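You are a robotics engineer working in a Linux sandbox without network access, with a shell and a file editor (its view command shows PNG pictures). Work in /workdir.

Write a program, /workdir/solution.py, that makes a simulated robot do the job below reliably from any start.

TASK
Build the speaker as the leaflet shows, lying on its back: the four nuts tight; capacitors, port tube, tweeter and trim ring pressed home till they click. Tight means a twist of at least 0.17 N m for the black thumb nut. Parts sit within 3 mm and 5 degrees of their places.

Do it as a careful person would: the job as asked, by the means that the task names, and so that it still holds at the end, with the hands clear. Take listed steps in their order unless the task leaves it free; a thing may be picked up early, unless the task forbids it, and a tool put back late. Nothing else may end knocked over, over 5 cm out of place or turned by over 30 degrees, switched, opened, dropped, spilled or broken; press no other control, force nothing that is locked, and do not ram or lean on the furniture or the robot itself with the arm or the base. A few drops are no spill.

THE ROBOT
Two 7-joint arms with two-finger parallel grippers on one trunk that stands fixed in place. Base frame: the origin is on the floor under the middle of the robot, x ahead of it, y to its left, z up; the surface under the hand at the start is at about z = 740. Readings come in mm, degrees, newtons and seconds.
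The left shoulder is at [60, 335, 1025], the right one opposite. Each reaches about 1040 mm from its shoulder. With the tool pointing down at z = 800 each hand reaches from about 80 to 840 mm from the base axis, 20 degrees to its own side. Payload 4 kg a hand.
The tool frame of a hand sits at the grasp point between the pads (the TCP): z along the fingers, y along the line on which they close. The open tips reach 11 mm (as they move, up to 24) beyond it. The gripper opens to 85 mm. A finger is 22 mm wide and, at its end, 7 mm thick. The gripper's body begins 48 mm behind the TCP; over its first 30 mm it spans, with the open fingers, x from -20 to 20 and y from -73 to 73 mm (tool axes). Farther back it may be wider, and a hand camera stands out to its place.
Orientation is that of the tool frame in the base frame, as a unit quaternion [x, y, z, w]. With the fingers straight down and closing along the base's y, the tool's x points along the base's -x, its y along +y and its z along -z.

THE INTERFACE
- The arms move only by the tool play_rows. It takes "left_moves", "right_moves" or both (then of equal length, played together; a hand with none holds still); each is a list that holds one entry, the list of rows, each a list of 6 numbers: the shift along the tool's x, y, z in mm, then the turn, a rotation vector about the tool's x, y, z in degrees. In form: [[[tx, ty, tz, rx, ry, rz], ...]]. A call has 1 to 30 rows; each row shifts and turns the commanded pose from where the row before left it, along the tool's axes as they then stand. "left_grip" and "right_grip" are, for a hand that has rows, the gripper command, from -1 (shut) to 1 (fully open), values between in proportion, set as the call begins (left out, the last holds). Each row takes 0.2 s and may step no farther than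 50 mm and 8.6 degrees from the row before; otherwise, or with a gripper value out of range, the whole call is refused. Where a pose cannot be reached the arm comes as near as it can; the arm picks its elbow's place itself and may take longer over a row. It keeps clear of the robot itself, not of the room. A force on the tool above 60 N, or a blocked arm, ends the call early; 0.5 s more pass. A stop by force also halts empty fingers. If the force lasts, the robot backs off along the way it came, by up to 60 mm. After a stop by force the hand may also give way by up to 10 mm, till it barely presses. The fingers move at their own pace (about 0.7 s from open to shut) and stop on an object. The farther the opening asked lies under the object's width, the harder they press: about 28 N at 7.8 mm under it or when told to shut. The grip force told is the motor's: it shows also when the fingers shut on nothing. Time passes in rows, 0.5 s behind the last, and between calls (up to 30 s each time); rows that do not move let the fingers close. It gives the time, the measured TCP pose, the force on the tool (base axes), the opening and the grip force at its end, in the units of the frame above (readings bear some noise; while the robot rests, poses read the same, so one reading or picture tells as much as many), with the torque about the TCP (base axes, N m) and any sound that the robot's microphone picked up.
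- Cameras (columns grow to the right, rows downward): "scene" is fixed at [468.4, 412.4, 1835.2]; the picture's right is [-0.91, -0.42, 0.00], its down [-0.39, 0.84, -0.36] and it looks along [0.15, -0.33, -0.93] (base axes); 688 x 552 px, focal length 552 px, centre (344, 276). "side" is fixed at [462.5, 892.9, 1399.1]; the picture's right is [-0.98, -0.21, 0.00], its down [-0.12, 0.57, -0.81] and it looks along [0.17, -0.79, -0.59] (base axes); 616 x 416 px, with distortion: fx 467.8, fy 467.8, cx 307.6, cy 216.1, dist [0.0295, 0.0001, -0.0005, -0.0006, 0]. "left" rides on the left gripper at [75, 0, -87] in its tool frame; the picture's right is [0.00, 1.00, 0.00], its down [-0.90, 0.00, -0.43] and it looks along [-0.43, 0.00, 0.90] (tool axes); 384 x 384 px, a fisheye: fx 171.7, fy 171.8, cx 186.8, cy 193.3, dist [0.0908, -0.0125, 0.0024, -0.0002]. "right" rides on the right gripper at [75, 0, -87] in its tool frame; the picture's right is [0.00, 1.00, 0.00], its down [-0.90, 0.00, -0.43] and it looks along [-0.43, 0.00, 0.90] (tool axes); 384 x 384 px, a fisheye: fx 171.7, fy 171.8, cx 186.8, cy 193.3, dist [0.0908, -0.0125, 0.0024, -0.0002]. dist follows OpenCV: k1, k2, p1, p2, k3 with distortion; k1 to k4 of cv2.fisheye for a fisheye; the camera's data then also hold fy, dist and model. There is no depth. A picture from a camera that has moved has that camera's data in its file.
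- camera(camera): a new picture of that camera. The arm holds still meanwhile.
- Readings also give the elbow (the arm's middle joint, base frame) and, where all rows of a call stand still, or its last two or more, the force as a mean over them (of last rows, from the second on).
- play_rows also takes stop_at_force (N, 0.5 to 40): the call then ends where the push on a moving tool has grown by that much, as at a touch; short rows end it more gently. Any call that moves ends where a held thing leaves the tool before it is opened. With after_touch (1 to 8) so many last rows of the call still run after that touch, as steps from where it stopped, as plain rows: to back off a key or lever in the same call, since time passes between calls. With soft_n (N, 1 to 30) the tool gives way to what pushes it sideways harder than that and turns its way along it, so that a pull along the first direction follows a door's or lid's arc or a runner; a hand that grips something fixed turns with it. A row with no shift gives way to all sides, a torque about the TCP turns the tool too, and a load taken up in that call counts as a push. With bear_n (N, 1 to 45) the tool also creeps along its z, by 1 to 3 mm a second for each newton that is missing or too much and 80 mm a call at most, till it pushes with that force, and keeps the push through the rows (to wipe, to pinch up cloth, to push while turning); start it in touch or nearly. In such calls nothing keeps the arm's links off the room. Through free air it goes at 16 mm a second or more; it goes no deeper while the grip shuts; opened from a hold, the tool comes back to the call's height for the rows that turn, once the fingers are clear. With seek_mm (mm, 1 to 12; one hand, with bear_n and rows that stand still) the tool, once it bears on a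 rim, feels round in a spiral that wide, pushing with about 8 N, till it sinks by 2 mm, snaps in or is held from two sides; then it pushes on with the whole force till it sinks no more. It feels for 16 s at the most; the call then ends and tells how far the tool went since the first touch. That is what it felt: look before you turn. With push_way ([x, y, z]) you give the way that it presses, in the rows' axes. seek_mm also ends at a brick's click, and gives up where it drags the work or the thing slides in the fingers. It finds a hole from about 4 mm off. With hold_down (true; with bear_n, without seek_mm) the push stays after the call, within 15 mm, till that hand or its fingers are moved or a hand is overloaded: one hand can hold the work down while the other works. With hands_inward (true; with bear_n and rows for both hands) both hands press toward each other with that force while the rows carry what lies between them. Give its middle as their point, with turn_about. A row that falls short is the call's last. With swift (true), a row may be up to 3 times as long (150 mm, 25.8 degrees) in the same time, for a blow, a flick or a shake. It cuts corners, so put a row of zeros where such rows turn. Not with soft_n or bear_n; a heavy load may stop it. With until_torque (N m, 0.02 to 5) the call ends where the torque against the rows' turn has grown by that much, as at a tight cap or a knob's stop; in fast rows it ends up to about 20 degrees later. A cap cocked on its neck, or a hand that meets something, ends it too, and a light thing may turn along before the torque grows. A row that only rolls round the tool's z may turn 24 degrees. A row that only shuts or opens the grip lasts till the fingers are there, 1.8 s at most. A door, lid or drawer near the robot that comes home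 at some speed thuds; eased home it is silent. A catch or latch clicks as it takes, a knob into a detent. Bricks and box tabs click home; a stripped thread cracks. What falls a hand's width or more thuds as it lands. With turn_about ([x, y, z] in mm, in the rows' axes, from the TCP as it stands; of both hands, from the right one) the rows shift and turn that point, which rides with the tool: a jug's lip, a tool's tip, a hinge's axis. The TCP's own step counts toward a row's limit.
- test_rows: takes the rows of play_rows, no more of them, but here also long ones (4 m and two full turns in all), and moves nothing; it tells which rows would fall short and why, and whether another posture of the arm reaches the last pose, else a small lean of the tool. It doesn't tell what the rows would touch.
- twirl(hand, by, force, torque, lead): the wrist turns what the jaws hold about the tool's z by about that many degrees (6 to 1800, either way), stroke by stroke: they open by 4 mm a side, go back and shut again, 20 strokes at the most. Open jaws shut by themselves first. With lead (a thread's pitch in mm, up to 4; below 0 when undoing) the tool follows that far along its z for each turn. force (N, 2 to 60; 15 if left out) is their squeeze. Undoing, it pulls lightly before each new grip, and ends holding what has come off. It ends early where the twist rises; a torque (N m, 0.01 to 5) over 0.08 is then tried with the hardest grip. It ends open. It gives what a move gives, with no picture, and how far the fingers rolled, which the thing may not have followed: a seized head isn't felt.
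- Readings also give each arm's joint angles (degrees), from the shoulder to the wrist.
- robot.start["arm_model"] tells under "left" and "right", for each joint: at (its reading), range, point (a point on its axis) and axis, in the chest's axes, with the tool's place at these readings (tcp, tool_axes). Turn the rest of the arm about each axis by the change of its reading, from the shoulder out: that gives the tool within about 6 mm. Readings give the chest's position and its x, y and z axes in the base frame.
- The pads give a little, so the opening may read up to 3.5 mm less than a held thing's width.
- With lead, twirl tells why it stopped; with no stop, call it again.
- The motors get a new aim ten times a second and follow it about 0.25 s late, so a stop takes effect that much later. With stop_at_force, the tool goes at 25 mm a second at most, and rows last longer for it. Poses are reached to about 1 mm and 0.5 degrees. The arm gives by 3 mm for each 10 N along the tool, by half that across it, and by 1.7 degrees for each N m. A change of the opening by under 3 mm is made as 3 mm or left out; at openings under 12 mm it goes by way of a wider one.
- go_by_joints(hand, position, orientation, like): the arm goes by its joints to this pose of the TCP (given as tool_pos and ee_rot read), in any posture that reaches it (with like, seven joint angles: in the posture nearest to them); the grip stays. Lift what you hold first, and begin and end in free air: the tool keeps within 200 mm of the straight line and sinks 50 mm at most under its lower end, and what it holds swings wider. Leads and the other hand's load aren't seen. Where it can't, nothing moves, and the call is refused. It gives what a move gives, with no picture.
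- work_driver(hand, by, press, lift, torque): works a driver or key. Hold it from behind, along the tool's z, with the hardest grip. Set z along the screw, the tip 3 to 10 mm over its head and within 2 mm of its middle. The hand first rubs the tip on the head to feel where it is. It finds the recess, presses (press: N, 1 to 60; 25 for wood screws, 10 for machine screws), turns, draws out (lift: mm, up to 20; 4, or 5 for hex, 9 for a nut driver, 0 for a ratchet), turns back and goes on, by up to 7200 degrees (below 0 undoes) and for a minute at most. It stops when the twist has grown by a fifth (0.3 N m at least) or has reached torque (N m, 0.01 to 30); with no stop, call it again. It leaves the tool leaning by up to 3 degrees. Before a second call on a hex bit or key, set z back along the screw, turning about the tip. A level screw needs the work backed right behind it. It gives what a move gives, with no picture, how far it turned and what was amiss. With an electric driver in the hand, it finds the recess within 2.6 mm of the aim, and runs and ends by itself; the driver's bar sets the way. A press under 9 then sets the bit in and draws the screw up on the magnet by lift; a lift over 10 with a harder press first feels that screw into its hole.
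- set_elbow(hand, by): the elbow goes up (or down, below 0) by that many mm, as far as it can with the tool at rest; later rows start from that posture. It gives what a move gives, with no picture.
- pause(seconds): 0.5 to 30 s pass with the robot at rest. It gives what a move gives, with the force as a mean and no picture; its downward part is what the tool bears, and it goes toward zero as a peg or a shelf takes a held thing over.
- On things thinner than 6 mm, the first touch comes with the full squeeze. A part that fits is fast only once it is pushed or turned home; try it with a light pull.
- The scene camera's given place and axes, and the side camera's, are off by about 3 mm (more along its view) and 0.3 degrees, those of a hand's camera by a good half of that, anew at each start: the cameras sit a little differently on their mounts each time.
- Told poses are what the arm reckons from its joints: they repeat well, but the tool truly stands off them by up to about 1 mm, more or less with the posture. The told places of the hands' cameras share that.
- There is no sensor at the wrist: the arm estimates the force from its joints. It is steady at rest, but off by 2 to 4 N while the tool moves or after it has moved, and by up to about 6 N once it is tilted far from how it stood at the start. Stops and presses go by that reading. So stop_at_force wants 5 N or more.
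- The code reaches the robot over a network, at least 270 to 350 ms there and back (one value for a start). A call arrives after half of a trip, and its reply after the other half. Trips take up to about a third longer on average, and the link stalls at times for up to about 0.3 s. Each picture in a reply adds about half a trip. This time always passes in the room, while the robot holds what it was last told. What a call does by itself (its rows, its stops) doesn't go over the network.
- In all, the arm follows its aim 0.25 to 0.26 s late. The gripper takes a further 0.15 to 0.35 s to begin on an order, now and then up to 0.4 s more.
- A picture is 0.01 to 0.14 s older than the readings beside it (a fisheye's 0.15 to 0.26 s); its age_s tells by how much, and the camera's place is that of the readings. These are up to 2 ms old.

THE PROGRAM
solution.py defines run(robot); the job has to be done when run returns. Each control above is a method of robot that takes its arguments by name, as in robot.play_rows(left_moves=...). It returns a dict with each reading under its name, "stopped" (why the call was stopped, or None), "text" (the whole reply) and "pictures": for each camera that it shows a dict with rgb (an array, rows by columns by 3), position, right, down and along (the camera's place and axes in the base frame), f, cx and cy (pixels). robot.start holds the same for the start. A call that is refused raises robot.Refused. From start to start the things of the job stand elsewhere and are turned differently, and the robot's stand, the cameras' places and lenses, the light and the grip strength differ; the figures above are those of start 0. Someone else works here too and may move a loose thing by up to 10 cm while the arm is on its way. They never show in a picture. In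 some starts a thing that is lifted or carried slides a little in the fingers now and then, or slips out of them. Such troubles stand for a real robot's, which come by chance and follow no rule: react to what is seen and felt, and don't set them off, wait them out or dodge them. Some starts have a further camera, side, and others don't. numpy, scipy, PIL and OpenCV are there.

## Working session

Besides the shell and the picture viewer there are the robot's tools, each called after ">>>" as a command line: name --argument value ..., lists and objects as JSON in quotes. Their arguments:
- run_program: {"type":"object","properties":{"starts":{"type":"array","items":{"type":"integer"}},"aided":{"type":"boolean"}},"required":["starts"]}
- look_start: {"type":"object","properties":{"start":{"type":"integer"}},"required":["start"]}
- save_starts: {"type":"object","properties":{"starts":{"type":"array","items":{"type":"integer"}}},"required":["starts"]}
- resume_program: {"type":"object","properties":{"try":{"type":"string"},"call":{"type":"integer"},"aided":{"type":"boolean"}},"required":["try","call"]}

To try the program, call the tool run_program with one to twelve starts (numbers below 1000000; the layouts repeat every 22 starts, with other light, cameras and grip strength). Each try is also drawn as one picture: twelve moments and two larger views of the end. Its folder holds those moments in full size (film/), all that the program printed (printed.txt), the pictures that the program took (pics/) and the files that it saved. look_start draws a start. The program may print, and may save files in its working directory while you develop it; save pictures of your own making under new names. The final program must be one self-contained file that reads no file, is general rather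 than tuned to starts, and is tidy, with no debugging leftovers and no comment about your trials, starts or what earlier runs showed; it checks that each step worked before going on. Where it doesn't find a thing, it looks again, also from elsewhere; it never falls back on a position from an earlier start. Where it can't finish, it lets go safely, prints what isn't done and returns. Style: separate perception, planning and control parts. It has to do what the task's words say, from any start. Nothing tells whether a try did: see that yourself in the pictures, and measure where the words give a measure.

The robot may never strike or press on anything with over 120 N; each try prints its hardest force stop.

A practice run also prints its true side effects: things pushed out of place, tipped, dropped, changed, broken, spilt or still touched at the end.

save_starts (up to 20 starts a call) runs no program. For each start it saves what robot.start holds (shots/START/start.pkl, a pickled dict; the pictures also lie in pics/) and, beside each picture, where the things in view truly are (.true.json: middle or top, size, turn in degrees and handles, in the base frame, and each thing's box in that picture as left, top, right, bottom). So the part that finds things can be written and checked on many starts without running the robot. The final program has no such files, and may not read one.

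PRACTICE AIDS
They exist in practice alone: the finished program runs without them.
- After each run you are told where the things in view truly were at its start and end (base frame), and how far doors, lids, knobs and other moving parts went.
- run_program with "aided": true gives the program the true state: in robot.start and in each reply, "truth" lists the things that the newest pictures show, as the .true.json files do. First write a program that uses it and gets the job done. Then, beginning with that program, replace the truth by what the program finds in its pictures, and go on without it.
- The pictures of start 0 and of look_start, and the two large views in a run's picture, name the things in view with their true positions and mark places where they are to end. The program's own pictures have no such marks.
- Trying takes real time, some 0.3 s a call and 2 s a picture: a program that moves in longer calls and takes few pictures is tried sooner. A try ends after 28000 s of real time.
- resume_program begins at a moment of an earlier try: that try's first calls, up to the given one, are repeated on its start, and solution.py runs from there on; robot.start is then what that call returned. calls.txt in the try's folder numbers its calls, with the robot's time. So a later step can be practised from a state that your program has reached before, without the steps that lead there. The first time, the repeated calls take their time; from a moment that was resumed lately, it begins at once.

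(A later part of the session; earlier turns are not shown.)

```bash
cd /workdir; ls; ls runs | tail -20; wc -l src/*.py solution.py; cat dev/build.sh; cat dev/x_drop.py; cat dev/notes.sh
```

```text
dev
pics
runs
shots
solution.py
src
start0
012_start0
012_start1
012_start14
012_start2
012_start4
012_start9
013_start10
013_start16
013_start18
013_start3
013_start7
013_start8
014_start11
014_start12
014_start13
014_start15
014_start31
014_start36
014_start5
014_start6
   356 src/1_model.py
   512 src/2_perception.py
   404 src/3_planning.py
   147 src/4_control.py
   419 src/5_job.py
    60 src/debug.py
  1923 solution.py
  3821 total
#!/bin/bash
# build.sh final | [FAST=1] build.sh "RESUME expr (try, call, [steps])" [extra file]
cd /workdir; cat src/[1-5]_*.py > solution.py
if [ "$1" != final ]; then cat src/debug.py >> solution.py; echo "RESUME = ${1:-None}; FAST = ${FAST:-0}" >> solution.py; [ -n "$2" ] && cat $2 >> solution.py; else sed -i '/# DEV$/d' solution.py; fi
python3 -c "import ast;ast.parse(open('solution.py').read())"
# forced slips: each part is let fall once, some way into its first carry to the seat
EXP_STARTS = ()
_insert, _dropped = Job.insert, []
_rng = np.random.default_rng(START)
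def _dropping(job, arm, host, goal):
    part = arm.load
    if part not in _dropped and _rng.uniform() < DROP_P.get(part.kind, 0):
        arm.rise(_rng.uniform(30, 70))
        d = unit((job.bench.work.middle - part.middle)[:2]) * _rng.uniform(0, 25)
        arm.go(twisted(arm.aim, np.r_[d, 0, _rng.normal(0, 4, 2), 0], part.middle))
        _dropped.append(part); print('DROP', part.kind, part.middle.round())
        arm.unload(None); arm.grip(HOLDS[part.kind].gape)
        raise Lost(part)
    _dropped.append(part)
    return _insert(job, arm, host, goal)
Job.insert = _dropping
_locate = Job.locate
def _told(job, thing):
    try: _locate(job, thing)
    finally:
        tr = [t for e in SPY.log[-8:] for t in e[2].get('truth') or [] if thing.kind in t['name']]
        print('  TRUE', [(t['centre'], t.get('tilt')) for t in sorted(tr, key=lambda t: length(t['centre'] - thing.middle))[:1]])
Job.locate = _told
DROP_P = dict.fromkeys(HOLDS, 0.8)
#!/bin/bash
# notes.sh RUN [pattern to drop]
for d in /workdir/runs/$1*; do echo "== $(basename $d)"; grep -v -E "${2:- gap | sight | seated | twirl }" $d/notes.txt | grep -v -E "^ +(File|~|\^)|^$" | sed -E 's/ [0-9]+s +/ /; s/^[0-9]+ STEP ([0-9]+) .*/#\1/' | tr '\n' ';' | cut -c1-${3:-900}; echo; done
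```

```bash
cd /workdir; cat src/1_model.py src/5_job.py
```

```text
"""Builds the kit speaker with two arms.

The file has five parts: the shapes of the kit and of the hand, perception (fitting those shapes
to the hand cameras' pictures), planning (grasps, reach and clearance), control (arm motions) and
the job itself. Lengths are in mm, angles in degrees, and poses are 4 x 4 matrices in the base frame.
"""
from dataclasses import dataclass, replace
from functools import cached_property, lru_cache
from itertools import islice, product

import cv2
import numpy as np
from scipy import fft
from scipy.spatial.transform import Rotation

# ======================================================================================
# Shapes
# ======================================================================================

TABLE = 740.0
UP = np.array([0.0, 0.0, 1.0])
SIGNS = (-1, 1)


def shift(x=0.0, y=0.0, z=0.0):
    pose = np.eye(4)
    pose[:3, 3] = x, y, z
    return pose


def turn(x=0.0, y=0.0, z=0.0):
    pose = np.eye(4)
    pose[:3, :3] = Rotation.from_rotvec([x, y, z], degrees=True).as_matrix()
    return pose


def turn_of(pose):
    return Rotation.from_matrix(pose[:3, :3]).as_rotvec(degrees=True)


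def inv(pose):
    return np.linalg.inv(pose)


def apply(pose, points):
    return np.asarray(points) @ pose[:3, :3].T + pose[:3, 3]


def twisted(pose, twist, pivot):
    """The pose after a shift (twist[:3]) and a turn (twist[3:]) about the pivot."""
    return shift(*(pivot + twist[:3])) @ turn(*twist[3:]) @ shift(*-pivot) @ pose


def length(vectors):
    return np.linalg.norm(vectors, axis=-1)


def unit(vectors):
    return vectors / (length(vectors)[..., None] + 1e-12)


def wrap(angle):
    return (angle + 180) % 360 - 180


def azimuth(vector):
    return np.degrees(np.arctan2(vector[1], vector[0]))


def angle_between(a, b):
    return np.degrees(np.arccos(np.clip(unit(a) @ unit(b), -1, 1)))


@dataclass(frozen=True)
class Solid:
    """An upright cylinder (size: radius) or box (size: half sides), with round holes (x, y, r)."""
    paint: str
    z: tuple
    size: object
    at: tuple = (0, 0)
    holes: tuple = ()
    bore: str = None
    exact: bool = True

    @property
    def round(self):
        return np.isscalar(self.size)

    def distance(self, points):
        """Signed distance of points from the surface."""
        flat = points[..., :2] - self.at
        if self.round:
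            side = length(flat) - self.size
        else:
            over = abs(flat) - self.size
            side = length(np.maximum(over, 0)) + np.minimum(over.max(-1), 0)
        for x, y, r in self.holes:
            side = np.maximum(side, r - length(points[..., :2] - (x, y)))
        cap = np.maximum(self.z[0] - points[..., 2], points[..., 2] - self.z[1])
        return np.hypot(np.maximum(side, 0), np.maximum(cap, 0)) + np.minimum(np.maximum(side, cap), 0)

    def hit(self, eye, rays):
        """Where rays from the eye meet it: distance and face (0 end, 1 bore, 2 and 3 sides)."""
        def slab(axis, low, high):
            a, b = (low - eye[axis]) / rays[:, axis], (high - eye[axis]) / rays[:, axis]
            return np.minimum(a, b), np.maximum(a, b)

        def tube(x, y, r):
            start = eye[:2] - (x, y)
            a, b = rays[:, 0] ** 2 + rays[:, 1] ** 2, rays[:, :2] @ start
            gap = b * b - a * (start @ start - r * r)
            root = np.where(gap > 0, np.sqrt(abs(gap)), -1e9)
            return (-b - root) / a, (-b + root) / a

        rays = np.where(abs(rays) < 1e-9, 1e-9, rays)
        near, far = slab(2, *self.z)
        face = np.zeros(len(rays), int)
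        if self.round:
            sides = [tube(*self.at, self.size)]
        else:
            sides = [slab(k, self.at[k] - self.size[k], self.at[k] + self.size[k]) for k in (0, 1)]
        for k, (enter, leave) in enumerate(sides):
            face[enter > near] = 2 + k
            near, far = np.maximum(near, enter), np.minimum(far, leave)
        for hole in self.holes:
            enter, leave = tube(*hole)
            within = (enter <= near) & (near <= leave)
            near, face = np.where(within, leave, near), np.where(within, 1, face)
        return np.where((near < far) & (near > 0), near, np.inf), face

    def edges(self, eye):
        """Short pieces (middle, extent) of its rims and of its upright edges as seen from the eye."""
        def circle(x, y, r, z):
            a = np.linspace(0, 2 * np.pi, int(np.clip(2.5 * r, 16, 64)), endpoint=False)
            return np.c_[x + r * np.cos(a), y + r * np.sin(a), z + 0 * a, r * a[1] * np.c_[-np.sin(a), np.cos(a), 0 * a]]

        def line(a, b):
            a, b = np.array(a, float), np.array(b, float)
            count = int(np.clip(length(b - a) / 4, 1, 24))
            share = (np.arange(count)[:, None] + 0.5) / count
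            return np.c_[a + share * (b - a), np.tile((b - a) / count, (count, 1))]

        found = [circle(*hole, z) for hole in self.holes for z in self.z]
        if self.round:
            found += [circle(*self.at, self.size, z) for z in self.z]
            away = eye[:2] - self.at
            spread = np.arccos(min(1, self.size / (length(away) + 1e-9)))
            angles = [np.arctan2(away[1], away[0]) + s * spread for s in SIGNS]
            corners = [self.at + self.size * np.array([np.cos(a), np.sin(a)]) for a in angles]
        else:
            corners = [self.at + np.multiply(s, self.size) for s in ((1, 1), (-1, 1), (-1, -1), (1, -1))]
            found += [line((*corners[k - 1], z), (*corners[k], z)) for k in range(4) for z in self.z]
        if self.z[1] - self.z[0] > 5:
            found += [line((*c, self.z[0]), (*c, self.z[1])) for c in corners]
        return np.vstack(found)


@dataclass(frozen=True)
class Shape:
    paint: str  # of its tell-tale outline,
    level: float  # which lies at this height
    repeats: int  # how often it is the same in a turn; 0 if it is round
    solids: tuple
    falls: tuple = ()  # turns that it may lie in after a fall, the easiest to undo first
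    flips: bool = False  # whether it is the same upside down

    @cached_property
    def rests(self):
        return [np.eye(4)] + [turn(*fall) for fall in self.falls]

    @cached_property
    def twins(self):
        """The moves in its own frame that leave it looking the same."""
        ends = [np.eye(4)] + [shift(z=self.height) @ turn(x=180)] * self.flips
        return [turn(z=angle) @ end for end in ends for angle in range(0, 360, 360 // (self.repeats or 24))]

    @cached_property
    def height(self):
        return max(s.z[1] for s in self.solids)

    @cached_property
    def radius(self):
        return max(length(s.at) + s.size if s.round else length(np.abs(s.at) + s.size) for s in self.solids)

    @cached_property
    def size(self):
        return np.hypot(self.radius, self.height / 2)

    @cached_property
    def points(self):
        return np.vstack([solid.edges(np.array([1e3, 0, 0]))[:, :3] for solid in self.solids])

    def distance(self, points):
        return np.min([s.distance(points) for s in self.solids], axis=0)

    def resting(self, attitude):
        """Its pose when it lies turned that way on the plane z = 0, with its middle over the origin."""
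        middle = apply(attitude, [0, 0, self.height / 2])
        return shift(*-middle[:2], -apply(attitude, self.points)[:, 2].min()) @ attitude


def bore(r, x=0, y=0):
    return ((x, y, r),)


STUDS = ((-113, 63), (-113, -63), (113, -63), (113, 63))
DOWEL_HOLES = ((-75, 72.5), (-75, -72.5), (50, 72.5), (50, -72.5))
SOCKETS = ((8, 22), (8, -22))
POST = (-22, 0)
BRACE_SLOT = 3.0
WOOFER_HOLE, TWEETER_HOLE, PORT_HOLE = (-55, 0), (42, 0), (96, 0)
STAND_HEIGHT = 14
HOLDER_PLACES = tuple((x, 0, 4) for x in (-60, -20, 20, 60))

SHAPES = {
    'cabinet': Shape('brown', 74.5, 1, (
        Solid('wood', (0, 9), (115, 65), exact=False),
        *(Solid('brown', (0, 75), (130, 7.5), (0, 72.5 * s), bore='shadow',
                holes=tuple((x, y, 4.15) for x, y in DOWEL_HOLES if y * s > 0)) for s in SIGNS),
        *(Solid('brown', (0, 75), (7.5, 65), (122.5 * s, 0)) for s in SIGNS),
        *(Solid('wood', (9, 75), (7, 7), (108 * s, 58 * t), exact=False) for s in SIGNS for t in SIGNS),
        *(Solid('wood', (9, 66), (2, 4.5), (BRACE_SLOT + 8.5 * s, 60.5 * t), exact=False) for s in SIGNS for t in SIGNS),
        *(Solid('metal', (75, 95), 3, at, exact=False) for at in STUDS),
        *(Solid('metal', (9, 27), 2.5, (23, 27 * s), exact=False) for s in SIGNS))),
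    'baffle': Shape('grey', 11.5, 1, (
        Solid('grey', (0, 12), (130, 80), holes=(
            (*WOOFER_HOLE, 43.7), (*TWEETER_HOLE, 19.3), (*PORT_HOLE, 15.3),
            *((*at, 3.6) for at in STUDS), *((*at, 4.4) for at in DOWEL_HOLES))),)),
    'stand': Shape('wood', 13.5, 2, (Solid('wood', (0, STAND_HEIGHT), (110, 70), exact=False),)),
    'board': Shape('green', 1.2, 1, (
        Solid('green', (0, 1.7), (45, 35), holes=((-37, 27, 3.2), (-37, -27, 3.2))),
        *(Solid('black', (1.7, 10), 10.7, at, bore(8.4, *at)) for at in SOCKETS),
        Solid('white', (1.7, 20.3), 3.8, POST),
        Solid('orange', (1.7, 19), (6.5, 10), (36, 0), exact=False))),
    'holder': Shape('brown', 13.5, 2, (Solid('brown', (0, 14), (80, 15)),)),
    'woofer': Shape('yellow', 45.5, 0, (
        Solid('black', (0, 30), 29, exact=False), Solid('black', (30, 44), 42, holes=bore(37), exact=False),
        Solid('yellow', (30, 46), 37, exact=False), Solid('black', (44.3, 48.8), 52.3, holes=bore(36)),
        Solid('metal', (41, 67), 11, exact=False)), ((0, 62),)),
    'ring': Shape('black', 9, 0, (
        Solid('black', (0, 10.7), 60.1, holes=bore(53)), Solid('black', (3.7, 9.3), 54, holes=bore(45.7)),
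        Solid('black', (9.3, 12), 56, holes=bore(50), exact=False))),
    'tweeter': Shape('black', 31, 0, (
        Solid('table', (0, 23), 18.7, exact=False), Solid('black', (23, 31.6), 25.8),
        Solid('yellow', (31.6, 32.8), 16), Solid('black', (32.8, 39), 11, exact=False)), ((0, 73), (0, 165))),
    'port': Shape('black', 54, 0, (
        Solid('black', (0, 1), 13), Solid('black', (1, 44.6), 14.4), Solid('black', (44.6, 54.4), 19.8)),
        ((0, 83), (0, 180))),
    'pad': Shape('foam', 23, 2, (
        Solid('foam', (0, 25), (35, 15), exact=False), Solid('foam', (1, 24), (37.3, 16.7))),
        ((0, 90), (90, 0)), flips=True),
    'coil': Shape('black', 15.5, 0, (
        Solid('black', (0, 1), 16, holes=bore(4.9)), Solid('copper', (1, 15), 15, holes=bore(5), exact=False),
        Solid('black', (15, 16), 15.9, holes=bore(4.9))), ((0, 90),), flips=True),
    'nut': Shape('black', 13, 0, (
        Solid('black', (0, 4.5), 7, holes=bore(3), bore='shadow'),
        Solid('black', (4.5, 14), 12.3, holes=bore(3), bore='shadow')), ((0, 90), (0, 180))),
    'capacitor': Shape('yellow', 16, 0, (
        Solid('yellow', (0, 2.5), 6.5), Solid('yellow', (2.5, 23.9), 8), Solid('metal', (23.9, 24), 6)),
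        ((0, 90), (0, 180))),
    'brace': Shape('wood', 29, 2, (Solid('wood', (0, 29.7), (6, 64)),), ((90, 0), (0, 90)), flips=True),
    'dowel': Shape('wood', 29, 0, (Solid('wood', (0, 30), 3), Solid('wood', (0.8, 29.2), 3.9)), ((0, 90),), flips=True),
}
KIT = (('baffle', 1), ('woofer', 1), ('ring', 1), ('board', 1), ('holder', 1), ('pad', 2), ('tweeter', 1),
       ('port', 1), ('coil', 1), ('nut', 4), ('capacitor', 2), ('brace', 1))


class Thing:
    """A shape at a pose, which is kept relative to its host; its origin is the middle of its underside."""

    def __init__(self, kind, local, host=None):
        self.kind, self.shape = kind, SHAPES[kind]
        self.local, self.host = local, host
        self.haunts = []  # poses at which it is worth looking for if it gets lost

    @property
    def pose(self):
        return self.local if self.host is None else self.host.pose @ self.local

    @pose.setter
    def pose(self, pose):
        self.local = pose if self.host is None else inv(self.host.pose) @ pose

    @property
    def middle(self):
        return apply(self.pose, [0, 0, self.shape.height / 2])

    @property
    def points(self):
        return apply(self.pose, self.shape.points)

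    @property
    def tilt(self):
        return angle_between(self.pose[:3, 2], UP)

    @property
    def rest(self):
        """Which of its shape's rests it is nearest to; 0 is upright."""
        ups = [(self.pose @ twin)[2, :3] for twin in self.shape.twins]
        return int(np.argmax([max(up @ rest[2, :3] for up in ups) for rest in self.shape.rests]))

    def lies_at(self, pose, above):
        """Whether it has that pose, but for standing up to so much higher."""
        off = self.pose[:3, 3] - pose[:3, 3]
        turned = min(length(turn_of(inv(pose) @ self.pose @ twin)) for twin in self.shape.twins)
        return length(off[:2]) < 3 and -3 < off[2] < above and turned < 9

    def put_at(self, pose):
        """It now lies loose at this pose."""
        self.host = None
        self.local = pose @ self.shape.twins[-1] if self.shape.flips and pose[2, 2] < 0 else pose

    def ride_on(self, host):
        """From now on it moves with the host: another thing, an arm, or None for the table."""
        pose = self.pose
        self.host = host
        self.pose = pose

    def distance(self, points):
        return self.shape.distance(apply(inv(self.pose), points))

    def overlap(self, other):
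        """How deep the two would lie in each other."""
        if length(self.middle - other.middle) > self.shape.size + other.shape.size:
            return 0.0
        cores = [(t.middle + share * (t.points - t.middle), o) for t, o in ((self, other), (other, self)) for share in (1, 0.6)]
        return -min(o.distance(points[t.distance(points) < 0.5]).min(initial=0)
                    for (points, o), t in zip(cores, (self, self, other, other)))


def fingertip(opening):
    """How far the fingertips reach beyond the TCP."""
    return np.sqrt(57.15 ** 2 - (opening / 2 - 5.7) ** 2) - 32.9


def hand_blocks(opening):
    """The links of the gripper and its palm, each as a cloud of points in the tool frame."""
    def block(a, b, thick, wide):
        a, b = np.array(a, float), np.array(b, float)
        across = unit(b - a)[::-1] * (thick, -thick)
        steps = np.linspace(0, 1, int(length(b - a) / 6) + 2)
        return np.array([(x, *(a + t * (b - a) + s * across))
                         for x in np.linspace(-wide, wide, 5) for t in steps for s in SIGNS])

    pad, tip = opening / 2, fingertip(opening)
    swing = np.arcsin(36.8 / 57.15) - np.arcsin((pad - 5.7) / 57.15) - 0.12
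    knee = (30.6 + 31.7 * np.cos(swing), -84.4 + 31.7 * np.sin(swing))
    finger = [block((pad + 3.5, tip), (pad + 3.5, tip - 38), 3.5, 11),
              block((pad + 6, tip - 14), (pad + 11, tip - 42), 5.5, 8),
              block((pad + 1, tip - 44), (pad + 29, tip - 53), 6, 13.5),
              block((12.7, -78), (pad + 9, tip - 42), 7.5, 19.5),
              block(knee, (pad + 25, tip - 51), 6, 13.5)]
    palm = [block((y, z), (y, -150), 13, wide) for y in (-25, 0, 25) for z, wide in ((-47, 18), (-68, 37))]
< truncated lines 354-450 >
...145)
        calibrate_mount(cabinet, views, [])
        settle_way_round(cabinet, views, [])
        mount = calibrate_mount(cabinet, views, [])
        print('  calibrated', round(match(cabinet, views, []), 2))  # DEV
        if match(cabinet, views, []) < PLAIN:
            raise Setback('the cabinet is not found')
        arm.mount = mount

    def survey(self):
        """Finds the cabinet and all the parts."""
        self.bench.things = []
        seen = [self.overview(arm) for arm in self.arms]
        views = seen[0] + seen[1]
        self.bench.things.append(detect('cabinet', views, [], 1, lambda _: TABLE)[0][1])
        for arm, own in zip(self.arms, seen):
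            self.calibrate(arm)
            for view in own:
                view.set_mount(arm.mount)
        missing = self.bench.take_stock(views) and self.bench.take_stock(self.look_over_table())
        if missing:
            raise Setback('not found: ' + ', '.join(missing))
        self.planner.mark_table()

    def hunt(self, thing, views, scene):
        """Looks closely at the places where the views suggest the thing; gives the best find and its merit."""
        best = 0, None
        for guess in guesses(thing, views, scene):
            arm = min((arm for arm in self.arms if not arm.load), key=lambda arm: length(guess.middle - arm.reach.shoulder))
            close = self.look_closely(arm, guess.middle, guess.points[:, 2].max() + 25 + guess.shape.size / 2)
            best = max(best, examine(guess, thing.haunts, close, scene), key=lambda find: find[0])
            if best[0] > CERTAIN:
                break
        return best

    def locate(self, thing):
        """Finds a thing again that has been moved or has fallen."""
        bench = self.bench
        whole = thing is bench.work
        riders = [bench.first('cabinet'), *bench.fitted] if whole else [t for t in bench.things if t.host is thing]
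        scene, views = bench.without(thing, *riders), self.look_round(thing.middle)
        merit, found = self.hunt(thing, views, scene)
        if merit < LIKELY:
            merit, found = self.hunt(thing, views + self.look_over_table(), scene)
        if merit < LIKELY:
            raise Setback(f'the {thing.kind} cannot be found')
        print('  found', thing.kind, round(merit, 2), found.middle.round(), round(found.tilt), 'was', thing.middle.round())  # DEV
        if whole:
            bench.move_work(found.pose)
        else:
            thing.put_at(found.pose)

    def sight_part(self, arm, part):
        """Updates the pose of a loose part from close by. A dowel hardly shows, so its holder is looked at."""
        target = part.host if part.host is self.bench.first('holder') else part
        before = target.pose
        for aside in (0, 45):
            if aside:
                self.travel(arm, arm.reach.drawn_in(shift(z=40) @ arm.aim @ shift(-aside), 10))
            quality = track(target, [arm.look()], self.bench.things, 2 if target.kind == 'dowel' else 6)
            print('  sight', target.kind, round(quality, 2), (target.pose - before)[:2, 3].round(1))  # DEV
            if quality > SEEN:
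                return
            target.pose = before
            if target.kind == 'dowel':
                return
        raise Lost(target)

    def sight_work(self, arm, host):
        """Updates the poses of the speaker, of the part of it that is worked on, and of what the arm holds."""
        view = arm.look()
        if arm.load:
            track_load(arm.load, view, self.bench.things, arm.pose, arm.opening)
        if not self.bench.track_work(view):
            raise Lost(self.bench.work)
        if host.kind == 'board':
            before = host.local
            if refine(host, [view], self.bench.things, leeway(0.5, 0.3, 0, 0.5)) < SEEN:
                host.local = before
        return view

    # ---- handling parts

    def pick(self, part, move):
        arm, hold = move.arm, move.hold
        tool = part.pose @ move.grasp
        up = unit(UP - tool[2, 1] * tool[:3, 1])
        above = (part.points[:, 2].max() - apply(tool, hand_points(hold.width))[:, 2].min() + 6) * up / up[2]
        back = turn(z=heading_of(tool))[:2, 0] * -max(20, 55 * tool[2, 0])
        self.travel(arm, self.planner.raised(shift(*back, 28) @ shift(*above) @ tool, hold.gape), hold.gape)
        self.sight_part(arm, part)
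        tool = part.pose @ move.grasp
        arm.go_along(self.planner.approach(arm, shift(*above) @ tool))
        if arm.feel_down(tool, 5, 7, up) and arm.miss(tool) > 3:
            raise Setback(f'the fingers met something over the {part.kind}')
        arm.grip(0)
        if abs(arm.opening - hold.width) > 3.5:
            print('  missed', arm.opening)  # DEV
            arm.grip(hold.gape)
            raise Lost(part)
        arm.load, arm.move, arm.taken_from = part, move, part.pose
        part.haunts.append(part.pose)
        part.ride_on(arm)
        part.local = shift(y=-apply(part.local @ move.grasp, [0, 0, fingertip(hold.width)])[1]) @ part.local

    def let_go(self, arm, host):
        arm.unload(host)
        arm.grip(arm.move.hold.release)
        arm.rise(45)

    def set_down(self, arm, goal):
        """Puts the held part down. If it has swung further than the hand can make up for, it is left to settle."""
        part, tool = arm.load, goal @ arm.move.grasp
        self.travel(arm, shift(z=40) @ tool)
        track_load(part, arm.look(), self.bench.things, arm.pose, arm.opening)
        if self.planner.can_place(arm, goal, 90):
            tool = goal @ inv(part.local)
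        arm.feel_down(shift(z=-1.5) @ tool, 4)
        self.let_go(arm, None)
        part.put_at(goal)

    def make_ready(self, part, seat):
        """Rights a part and brings it within reach as need be; gives the move to its seat."""
        for _ in range(6):
            move = not part.rest and self.planner.seating(part, seat)
            if move:
                return move
            move = (not part.rest and self.planner.relay(part, seat)) or (part.shape.falls and self.planner.righting(part))
            if not move:
                break
            print('  relay', part.rest, move.arm.side, move.goal[:3, 3].round(), [round(np.degrees(np.arcsin((p @ move.grasp)[2, 0]))) for p in (part.pose, move.goal)])  # DEV
            self.pick(part, move)
            self.set_down(move.arm, move.goal)
        raise Setback(f'no hand can bring the {part.kind} to its place')

    def insert(self, arm, host, goal):
        """Lowers the held part to its goal, a pose in the host's frame; True if it went as deep as expected."""
        part, hold = arm.load, HOLDS[arm.load.kind]

        def tool(height):
            return shift(z=height) @ host.pose @ goal @ inv(part.local)

        def gap():
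            return part.pose[2, 3] - (host.pose @ goal)[2, 3]

        def home():
            print('  gap', round(gap(), 1), (part.pose - host.pose @ goal)[:2, 3].round(1))  # DEV
            return self.clicked or gap() < (hold.entry - 0.8 if part.kind == 'nut' else hold.drop + 2.2)

        def sight():
            self.sight_work(arm, host)
            off_axis = part.kind == 'nut' and (length(part.local[:2, 3]) > 1.8 or part.local[2, 2] > -0.998)
            if off_axis or not self.planner.can_place(arm, host.pose @ goal, 12, hold.drop):
                raise Setback(f'the {part.kind} has shifted in the fingers')

        near = hold.entry + 13
        hover = max(near, TABLE + 90 - (host.pose @ goal)[2, 3])
        self.travel(arm, tool(hover))
        if hover > near + 20:
            sight()
            arm.go(tool(near), 20)
        for attempt in range(3):
            sight()
            arm.feel_down(tool(hold.drop or -2))
            if not (part.shape.repeats or part.kind == 'nut' or home()):
                arm.seek(26 if part.kind == 'capacitor' else 10, 3 + attempt)
            for radius in (1.2, 1.9, 2.6):
                if home():
                    return True
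                before = gap()
                arm.jiggle(radius if gap() > SLIDE else 0.6)
                if hold.entry > 2 * SLIDE - 1 and before - 1 < gap() < SLIDE:
                    return home()
            if home():
                return True
            arm.rise(near - gap())
        raise Setback(f'the {part.kind} would not go in')

    def tighten(self, arm, host):
        """Runs the held nut down its stud until the twist holds twice over."""
        arm.roll(120, NUT_PITCH)
        nut = arm.unload(host)
        if FAST: return arm.grip(32), arm.rise(45)  # DEV
        for _ in range(10):
            rolled = arm.twirl(by=1080, torque=NUT_TORQUE, lead=NUT_PITCH)
            print('  twirl', rolled, arm.stopped[:30], arm.pose[:3, 3].round(1))  # DEV
            if 'torque' in arm.stopped and rolled < 45:
                arm.rise(45)
                return
        raise Lost(nut)

    def press(self, part, force, attempt=0):
        """Presses a part down if need be; tells how high it stands over where it should."""
        hold, plan = HOLDS[part.kind], self.planner.press(part, attempt)
        if not plan:
            raise Setback(f'no hand can press on the {part.kind}')
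        arm, stance = plan[0], inv(part.pose) @ plan[1]
        self.travel(arm, shift(z=max(hold.entry, 15) + 10) @ part.pose @ stance, hold.stance)
        self.sight_work(arm, part.host)
        tool = part.pose @ stance
        arm.feel_down(shift(z=-5) @ tool)
        proud = arm.pose[2, 3] - tool[2, 3]
        print('  touch', part.kind, round(proud, 1))  # DEV
        if (-TOLERANCE if part.kind in CLICKING else TOLERANCE) < proud < hold.drop + SLIDE and part.kind != 'pad':
            arm.bear(force)
            proud = max(arm.pose[2, 3] - tool[2, 3], 0)
            print('  pressed', (arm.pose - tool)[:3, 3].round(1), arm.clicked)  # DEV
        arm.rise(20)
        return proud

    def looks_seated(self, arm, part):
        view, seat = self.sight_work(arm, part.host), part.local
        quality = track(part, [view], self.bench.things, 3)
        print('  seated', part.kind, round(quality, 2), (part.local - seat)[:2, 3].round(1))  # DEV
        plain = quality > PLAIN and length((part.local - seat)[:3, 3]) < 2
        if not (plain and part.kind == 'board'):
            part.local = seat
        return plain

    def click_home(self, part):
        for attempt, force in enumerate(PRESS_FORCES):
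            if not (self.clicked or -TOLERANCE < self.press(part, force, attempt) < SLIDE or self.clicked):
                raise Lost(part)
        if not self.clicked:
            raise Setback(f'the {part.kind} does not click')

    def draw_near(self):
        """Slides the speaker by its baffle to where the hands can turn every nut."""
        pull, baffle = self.planner.pull(), self.bench.work
        move = pull is not None and self.planner.move(baffle, [pull @ baffle.pose])
        if move:
            print('  pull', pull[:2, 3])  # DEV
            arm, hold = move.arm, HOLDS['baffle']
            self.travel(arm, shift(z=40) @ baffle.pose @ move.grasp, hold.gape)
            self.sight_work(arm, baffle)
            if not arm.feel_down(baffle.pose @ move.grasp, 5, 7):
                arm.grip(0)
                arm.go(pull @ arm.aim, 4)
                self.bench.move_work(pull @ baffle.pose)
                arm.grip(hold.release)
            arm.rise(60)
            self.sight_work(arm, baffle)

    def fit(self, part, host, seat, afresh):
        """Gets a part to its seat, a pose in the host's frame, fastens it there and checks it by sight or touch.

        A part that seems to lie there already is only checked, unless it is to be put in afresh."""
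        nut, sure = part.kind == 'nut', False
        if nut:
            self.draw_near()
        there = part.lies_at(host.pose @ seat, HOLDS['nut'].entry if nut else 3.5)
        if nut or afresh or not there:
            move = self.make_ready(part, host.pose @ seat)
            arm, goal = move.arm, inv(host.pose) @ move.goal
            self.pick(part, move)
            sure = (nut and there) or self.insert(arm, host, goal)
            (self.tighten if nut else self.let_go)(arm, host)
        part.host, part.local = host, seat
        if FAST and nut: return  # DEV
        if part.kind in CLICKING:
            self.click_home(part)
        elif not (sure and part.kind != 'pad' and self.looks_seated(arm, part)) and abs(self.press(part, 8)) > TOLERANCE:
            raise Lost(part)

    # ---- keeping at it

    def recover(self):
        """Gets the hands clear and empty, and finds what was lost."""
        for arm in self.arms:
            if not arm.parked and arm.pose[2, 3] < SWING_HEIGHT - 45:
                arm.rise(45)
        while self.lost:
            self.locate(self.lost[0])
            del self.lost[0]
        for arm in self.arms:
            if arm.load:
                self.set_down(arm, arm.taken_from)

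    def persist(self, task):
        """Tries a task, which is told the number of the attempt, until it succeeds."""
        for attempt, whim in enumerate(WHIMS):
            self.planner.whim = whim
            try:
                if attempt:
                    self.recover()
                return task(attempt)
            except Setback as setback:
                print('SETBACK', setback)  # DEV
                if attempt == len(WHIMS) - 1:
                    raise
                if isinstance(setback, Lost) and setback.thing not in self.lost:
                    self.lost.append(setback.thing)

    def step(self, kind, host, place):
        host, seat = self.bench.first(host), shift(*place)
        loose = [t for t in self.bench.things if t.kind == kind and t not in self.bench.fitted]
        part = (max if kind == 'nut' else min)(loose, key=lambda t: length(t.middle - host.middle))
        part.haunts += [part.pose, host.pose @ seat]
        for arm in self.arms:
            arm.clicked = False
        self.persist(lambda attempt: self.fit(part, host, seat, afresh=attempt % 2 == 0 and not self.clicked))
        self.bench.fitted.append(part)

    def withdraw(self):
        """Puts down what is still held and takes both hands away from the table."""
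        self.lost = []
        for arm in sorted(self.arms, key=lambda arm: not arm.load):
            if arm.load:
                self.set_down(arm, arm.taken_from)
            self.park(arm)


def run(robot):
    job, done = Job(robot), 0
    try:
        job.persist(lambda _: job.survey())
        for step in STEPS:
            job.step(*step)
            done += 1
        print('The speaker is built.')
    except Setback as setback:
        print(f'Stopped: {setback}. Not fitted:', ', '.join(kind for kind, _, _ in STEPS[done:]))
    try:
        job.persist(lambda _: job.withdraw())
    except Setback as setback:
        print(f'The hands are not clear: {setback}.')
```

```bash
cd /workdir; sed -n 350,360p src/1_model.py; sed -n 1,100p src/5_job.py; cat src/4_control.py; cat src/debug.py
```

```text
              block((pad + 1, tip - 44), (pad + 29, tip - 53), 6, 13.5),
              block((12.7, -78), (pad + 9, tip - 42), 7.5, 19.5),
              block(knee, (pad + 25, tip - 51), 6, 13.5)]
    palm = [block((y, z), (y, -150), 13, wide) for y in (-25, 0, 25) for z, wide in ((-47, 18), (-68, 37))]
    return finger + [points * (1, -1, 1) for points in finger] + palm


# ======================================================================================
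# The job
# ======================================================================================

STEPS = (
    ('board', 'cabinet', (60, 0, 13)),
    *(('capacitor', 'board', (*at, 2)) for at in SOCKETS),
    ('coil', 'board', (*POST, 2)),
    *(('pad', 'cabinet', (-55, 27 * s, 9)) for s in SIGNS),
    ('brace', 'cabinet', (BRACE_SLOT, 0, 40)),
    *(('dowel', 'cabinet', (*at, 55)) for at in DOWEL_HOLES),
    ('baffle', 'cabinet', (0, 0, 75)),
    *(('nut', 'baffle', (*at, 12)) for at in STUDS),
    ('tweeter', 'baffle', (*TWEETER_HOLE, -11)),
    ('port', 'baffle', (*PORT_HOLE, -33)),
    ('woofer', 'baffle', (*WOOFER_HOLE, -32.5)),
    ('ring', 'baffle', (*WOOFER_HOLE, 12)),
)
CLICKING = ('capacitor', 'tweeter', 'port', 'ring')
PRESS_FORCES = (28, 34, 40, 45)
NUT_PITCH, NUT_TORQUE = 1.0, 0.28
SLIDE = 7  # a part may have slid nearly this far down the fingers unseen
TOLERANCE = 2.5
SWING_HEIGHT = TABLE + 240
LIKELY, CERTAIN = 0.45, 0.8
WHIMS = (0, 0, 60, -60, 30, 110, -110, -30, 0, 60)  # one for each attempt at a step


class Job:
    """Takes the leaflet's steps in turn and checks each one."""

    def __init__(self, robot):
        self.arms = [Arm(robot, 'left'), Arm(robot, 'right')]
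        self.bench = Bench()
        self.planner = Planner(self.arms, self.bench)
        self.lost = []

    @property
    def clicked(self):
        return any(arm.clicked for arm in self.arms)

    # ---- moving about

    def cross(self, arm, goal, opening=None):
        """Goes to a pose over everything in between; to and from a flat lean it goes by the joints."""
        width, ends = round(arm.opening if opening is None else opening), (arm.aim, goal)
        flat = max(angle_between(pose[:3, 2], -UP) for pose in ends) > 45
        if arm.tangled or (flat and length(turn_of(inv(goal) @ arm.aim)) > 15):
            here, there = (arm.reach.drawn_in(shift(z=SWING_HEIGHT - pose[2, 3]) @ pose, 20) for pose in ends)
            arm.follow(self.planner.path(arm, here, width), settle=2, opening=opening)
            arm.swing_to(there)
        arm.go_along(self.planner.path(arm, goal, width), opening)

    def park(self, arm):
        if not arm.parked:
            self.cross(arm, shift(470, 440 * arm.outward, 960) @ pointing(0))
            arm.parked = True

    def travel(self, arm, goal, opening=None):
        """Goes to a pose with the other arm out of the way."""
        self.park(next(other for other in self.arms if other is not arm))
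        arm.parked = False
        self.cross(arm, goal, opening)

    def look_from(self, eye):
        arm, tool = self.planner.viewpoint(eye, [arm for arm in self.arms if not arm.load])
        self.travel(arm, tool, 85)
        return arm.look()

    # ---- finding things

    def overview(self, arm):
        views = []
        for x, y, z, heading, lean in ((690, 470, 980, -90, 0), (760, 300, 960, 0, 20), (600, 330, 980, 0, 0)):
            arm.go_along(self.planner.path(arm, shift(x, y * arm.outward, z) @ pointing(heading * arm.outward, lean), 85), 85)
            views.append(arm.look())
        return views

    def look_over_table(self):
        return [self.look_from(eye) for eye in table_grid(((600, 900), (-420, 500)), 220, TABLE + 260).reshape(-1, 3)]

    def look_round(self, spot):
        return [self.look_from([*apply(turn(z=angle), [70, 0, 0])[:2] + spot[:2], TABLE + 260]) for angle in (180, 60, -60)]

    def look_closely(self, arm, spot, height):
        views = []
        for tool in self.planner.circle(arm, spot, height):
            self.travel(arm, tool, 85)
            views.append(arm.look())
        return views

    def calibrate(self, arm):
        cabinet = self.bench.first('cabinet')
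        views = self.look_closely(arm, cabinet.middle, TABLE + 145)
        calibrate_mount(cabinet, views, [])
        settle_way_round(cabinet, views, [])
        mount = calibrate_mount(cabinet, views, [])
        print('  calibrated', round(match(cabinet, views, []), 2))  # DEV
        if match(cabinet, views, []) < PLAIN:
            raise Setback('the cabinet is not found')
# ======================================================================================
# Control
# ======================================================================================

STILL = [0.0] * 6
TOUCH_FORCE = 5
EASY_POSTURE = [10, 45, 0, 75, 0, 60, 0]
GIVE = 0.85  # mm by which the commanded pose sinks below the tool for each newton that it bears on


class Setback(Exception):
    """A step did not go as planned; it may be tried again."""


class Lost(Setback):
    """A thing is not where it was."""

    def __init__(self, thing):
        super().__init__(f'the {thing.kind} is not where it was')
        self.thing = thing


class Arm:
    """One arm with its gripper and camera. pose is where the tool is, aim where it was told to be."""

    def __init__(self, robot, side):
        self.robot, self.side = robot, side
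        self.reach = Reach(robot.start, side)
        self.outward = np.sign(self.reach.shoulder[1])
        self.mount = np.eye(4)
        self.load = self.move = self.taken_from = None
        self.parked = self.clicked = self.tangled = False
        self.read(robot.start)
        self.aim = self.pose

    def ask(self, control, **arguments):
        try:
            reply = getattr(self.robot, control)(**arguments)
        except self.robot.Refused as refusal:
            self.aim = self.pose
            raise Setback(f'the robot refused: {refusal}') from refusal
        self.clicked |= any(sound in str(reply.get('heard')) for sound in ('snap', 'click'))
        return reply

    def read(self, reply):
        self.pose = shift(*reply[self.side + '_tool_pos'])
        self.pose[:3, :3] = Rotation.from_quat(reply[self.side + '_ee_rot']).as_matrix()
        self.force = np.array(reply[self.side + '_force'])
        self.opening = reply[self.side + '_opening']
        self.stopped = reply.get('stopped') or ''

    def play(self, rows, opening=None, **options):
        if opening is not None:
            options[self.side + '_grip'] = float(opening / 42.5 - 1)
        for k in range(0, len(rows), 30):
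            options[self.side + '_moves'] = [np.array(rows[k:k + 30], float).tolist()]
            self.read(self.ask('play_rows', **options))
            if self.stopped:
                self.aim = self.pose
                break
        if self.load and ('left the tool' in self.stopped or self.opening < 3):
            raise Lost(self.unload(None))

    def unload(self, host):
        part, self.load = self.load, None
        part.ride_on(host)
        return part

    def follow(self, poses, settle=0, **options):
        steps = [inv(a) @ b for a, b in zip([self.aim] + poses, poses)]
        self.aim = poses[-1]
        self.play([np.r_[s[:3, 3], turn_of(s)] for s in steps] + [STILL] * settle, **options)

    def miss(self, goal):
        return length((self.pose - goal)[:3, 3]) + 2 * length(turn_of(inv(goal) @ self.pose))

    def go_along(self, poses, opening=None):
        """Moves through free air and checks that the tool got there."""
        self.follow(poses, settle=2, opening=opening)
        if self.stopped:
            raise Setback(f'the {self.side} arm was stopped on its way')
        if 3 < self.miss(poses[-1]) < 40:
            self.aim = self.pose
            self.follow(straight_path(self.reach, self.aim, poses[-1], 20), settle=2)
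        if self.miss(poses[-1]) > 6:
            self.aim, self.tangled = self.pose, True
            raise Setback(f'the {self.side} arm fell short')
        self.aim = self.reach.between(self.aim, self.pose, [0.5])[0]

    def go(self, goal, pace=30, opening=None):
        self.go_along(straight_path(self.reach, self.aim, goal, pace), opening)

    def feel_down(self, goal, pace=3, force=TOUCH_FORCE, up=UP):
        """Lines up over the goal and goes down to it; True if it touched something first."""
        over = shift(*up * max(self.aim[2, 3] - goal[2, 3] - 1, 0) / up[2]) @ goal
        path = straight_path(self.reach, self.aim, over, pace) + straight_path(self.reach, over, goal, pace)
        self.follow(path, stop_at_force=force)
        return bool(self.stopped)

    def rise(self, height):
        """Straight up, by as much of the height as the arm can reach."""
        while height > 10 and self.reach.spare(shift(z=height) @ self.pose) < 2:
            height -= 5
        self.follow(straight_path(self.reach, self.aim, shift(z=height) @ self.pose, 48), settle=2)
        self.aim = self.pose

    def grip(self, opening):
        self.play([STILL], opening)

    def bear(self, force, rows=(STILL,) * 10, **options):
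        """Presses straight down while it plays the rows."""
        self.play(rows, bear_n=force, push_way=(-self.aim[2, :3]).tolist(), **options)
        if not self.stopped:
            self.aim = shift(z=-GIVE * max(self.force[2], 0)) @ self.pose

    def seek(self, force, width):
        """Feels round for the hole that the held part stands on the rim of, and presses it in."""
        self.bear(force, [STILL] * 2, seek_mm=width)

    def jiggle(self, radius):
        """Rubs once round a small circle with a light push, keeping the hand's bearing."""
        ring = [(0, 0, 0), *(radius * turn(z=angle)[:3, 0] for angle in range(0, 361, 30)), (0, 0, 0)]
        self.bear(TOUCH_FORCE, [np.r_[step @ self.aim[:3, :3], 0, 0, 0] for step in np.diff(ring, axis=0)] + [STILL] * 8)

    def roll(self, angle, lead):
        """Turns what is held about the tool's axis, following a thread."""
        count = int(abs(angle) / 20)
        self.follow([self.aim @ shift(z=lead * a / 360) @ turn(z=a) for a in np.linspace(0, angle, count + 1)[1:]])

    def twirl(self, **options):
        """Turns a nut stroke by stroke; gives how far the fingers rolled."""
        reply = self.ask('twirl', hand=self.side, **options)
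        self.read(reply)
        self.aim = self.pose
        return reply['fingers rolled']

    def swing_to(self, goal):
        """Goes to a pose in free air by the joints, into an easy posture."""
        self.tangled = False
        self.read(self.ask('go_by_joints', hand=self.side, position=goal[:3, 3].tolist(), like=EASY_POSTURE,
                           orientation=Rotation.from_matrix(goal[:3, :3]).as_quat().tolist()))
        self.aim = self.pose

    def look(self):
        return View(self.ask('camera', camera=self.side)['pictures'][self.side], self.pose, self.opening, self.mount)




# ---- development logging (not part of the final program)
import pickle, time, traceback, builtins, sys
import os, re
START = int((re.findall(r'start(\d+)', os.getcwd()) or [-1])[-1])
JOBS = []
_init = Job.__init__
def _init2(s, r): JOBS.append(s); _init(s, r)
Job.__init__ = _init2
def _state(job):
    T = job.bench.things
    ix = lambda h: T.index(h) if h in T else None
    return dict(scene=[(t.kind, t.pose) for t in T], hosts=[ix(t.host) for t in T], fitted=[ix(t) for t in job.bench.fitted],
                mounts=[a.mount for a in job.arms], loads=[ix(a.load) for a in job.arms], parked=[a.parked for a in job.arms], table=job.planner.table)
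def _restore(job, st):
    T = job.bench.things = [Thing(k, p) for k, p in st['scene']]
    for t, h in zip(T, st['hosts']):
        if h is not None: t.ride_on(T[h])
    job.bench.fitted = [T[i] for i in st['fitted']]; job.planner.table = st['table']
    for a, m, l, p in zip(job.arms, st['mounts'], st['loads'], st['parked']):
        a.mount, a.parked = m, p
        if l is not None: a.load = T[l]; T[l].ride_on(a)
class Spy:
    def __init__(s, robot):
        s.r, s.start, s.Refused, s.log, s.snaps, s.clock = robot, robot.start, robot.Refused, [], [], robot.start.get('clock', 0)
    def __getattr__(s, name):
        def call(**kw):
            st = _state(JOBS[0])
            r = getattr(s.r, name)(**kw)
            s.clock = r.get('clock', s.clock)
            s.log.append((name, kw, r)); s.snaps.append(st)
            if r.get('heard') and 'snap' not in str(r['heard']): print('  HEARD', r['heard'])
            if 'left the tool' in str(r.get('stopped')): print('  SLIPPED OUT')
            return r
        return call
_run, _step = run, Job.step
def print(*a):
    open('notes.txt', 'a').write('%d %.0fs ' % (len(SPY.log), SPY.clock) + ' '.join(map(str, a)) + '\n')
def _logged_step(job, *a):
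    print('STEP', STEPS.index(a), a[0])
    return _step(job, *a)
Job.step = _logged_step
def run(robot):
    global SPY
    SPY = Spy(robot); t0 = time.time()
    try:
        if RESUME:
            old = pickle.load(open('/workdir/runs/%s/log.pkl' % RESUME[0], 'rb'))
            SPY.start = {**old['start'], **robot.pause(seconds=.5)}
            job = Job(SPY); _restore(job, old['snaps'][RESUME[1]]); del old
            if 'experiment' in globals(): experiment(job)
            for k in RESUME[2]: job.step(*STEPS[k])
        elif 'experiment' in globals() and START in EXP_STARTS: experiment(Job(SPY))
        else:
            _run(SPY)
    except Exception:
        print('CRASH', traceback.format_exc())
    print('END real %.0f cpu %.0f' % (time.time() - t0, time.process_time()))
    pickle.dump(dict(start=SPY.start, log=SPY.log, snaps=SPY.snaps + [_state(JOBS[0])]), open('log.pkl', 'wb'))
```

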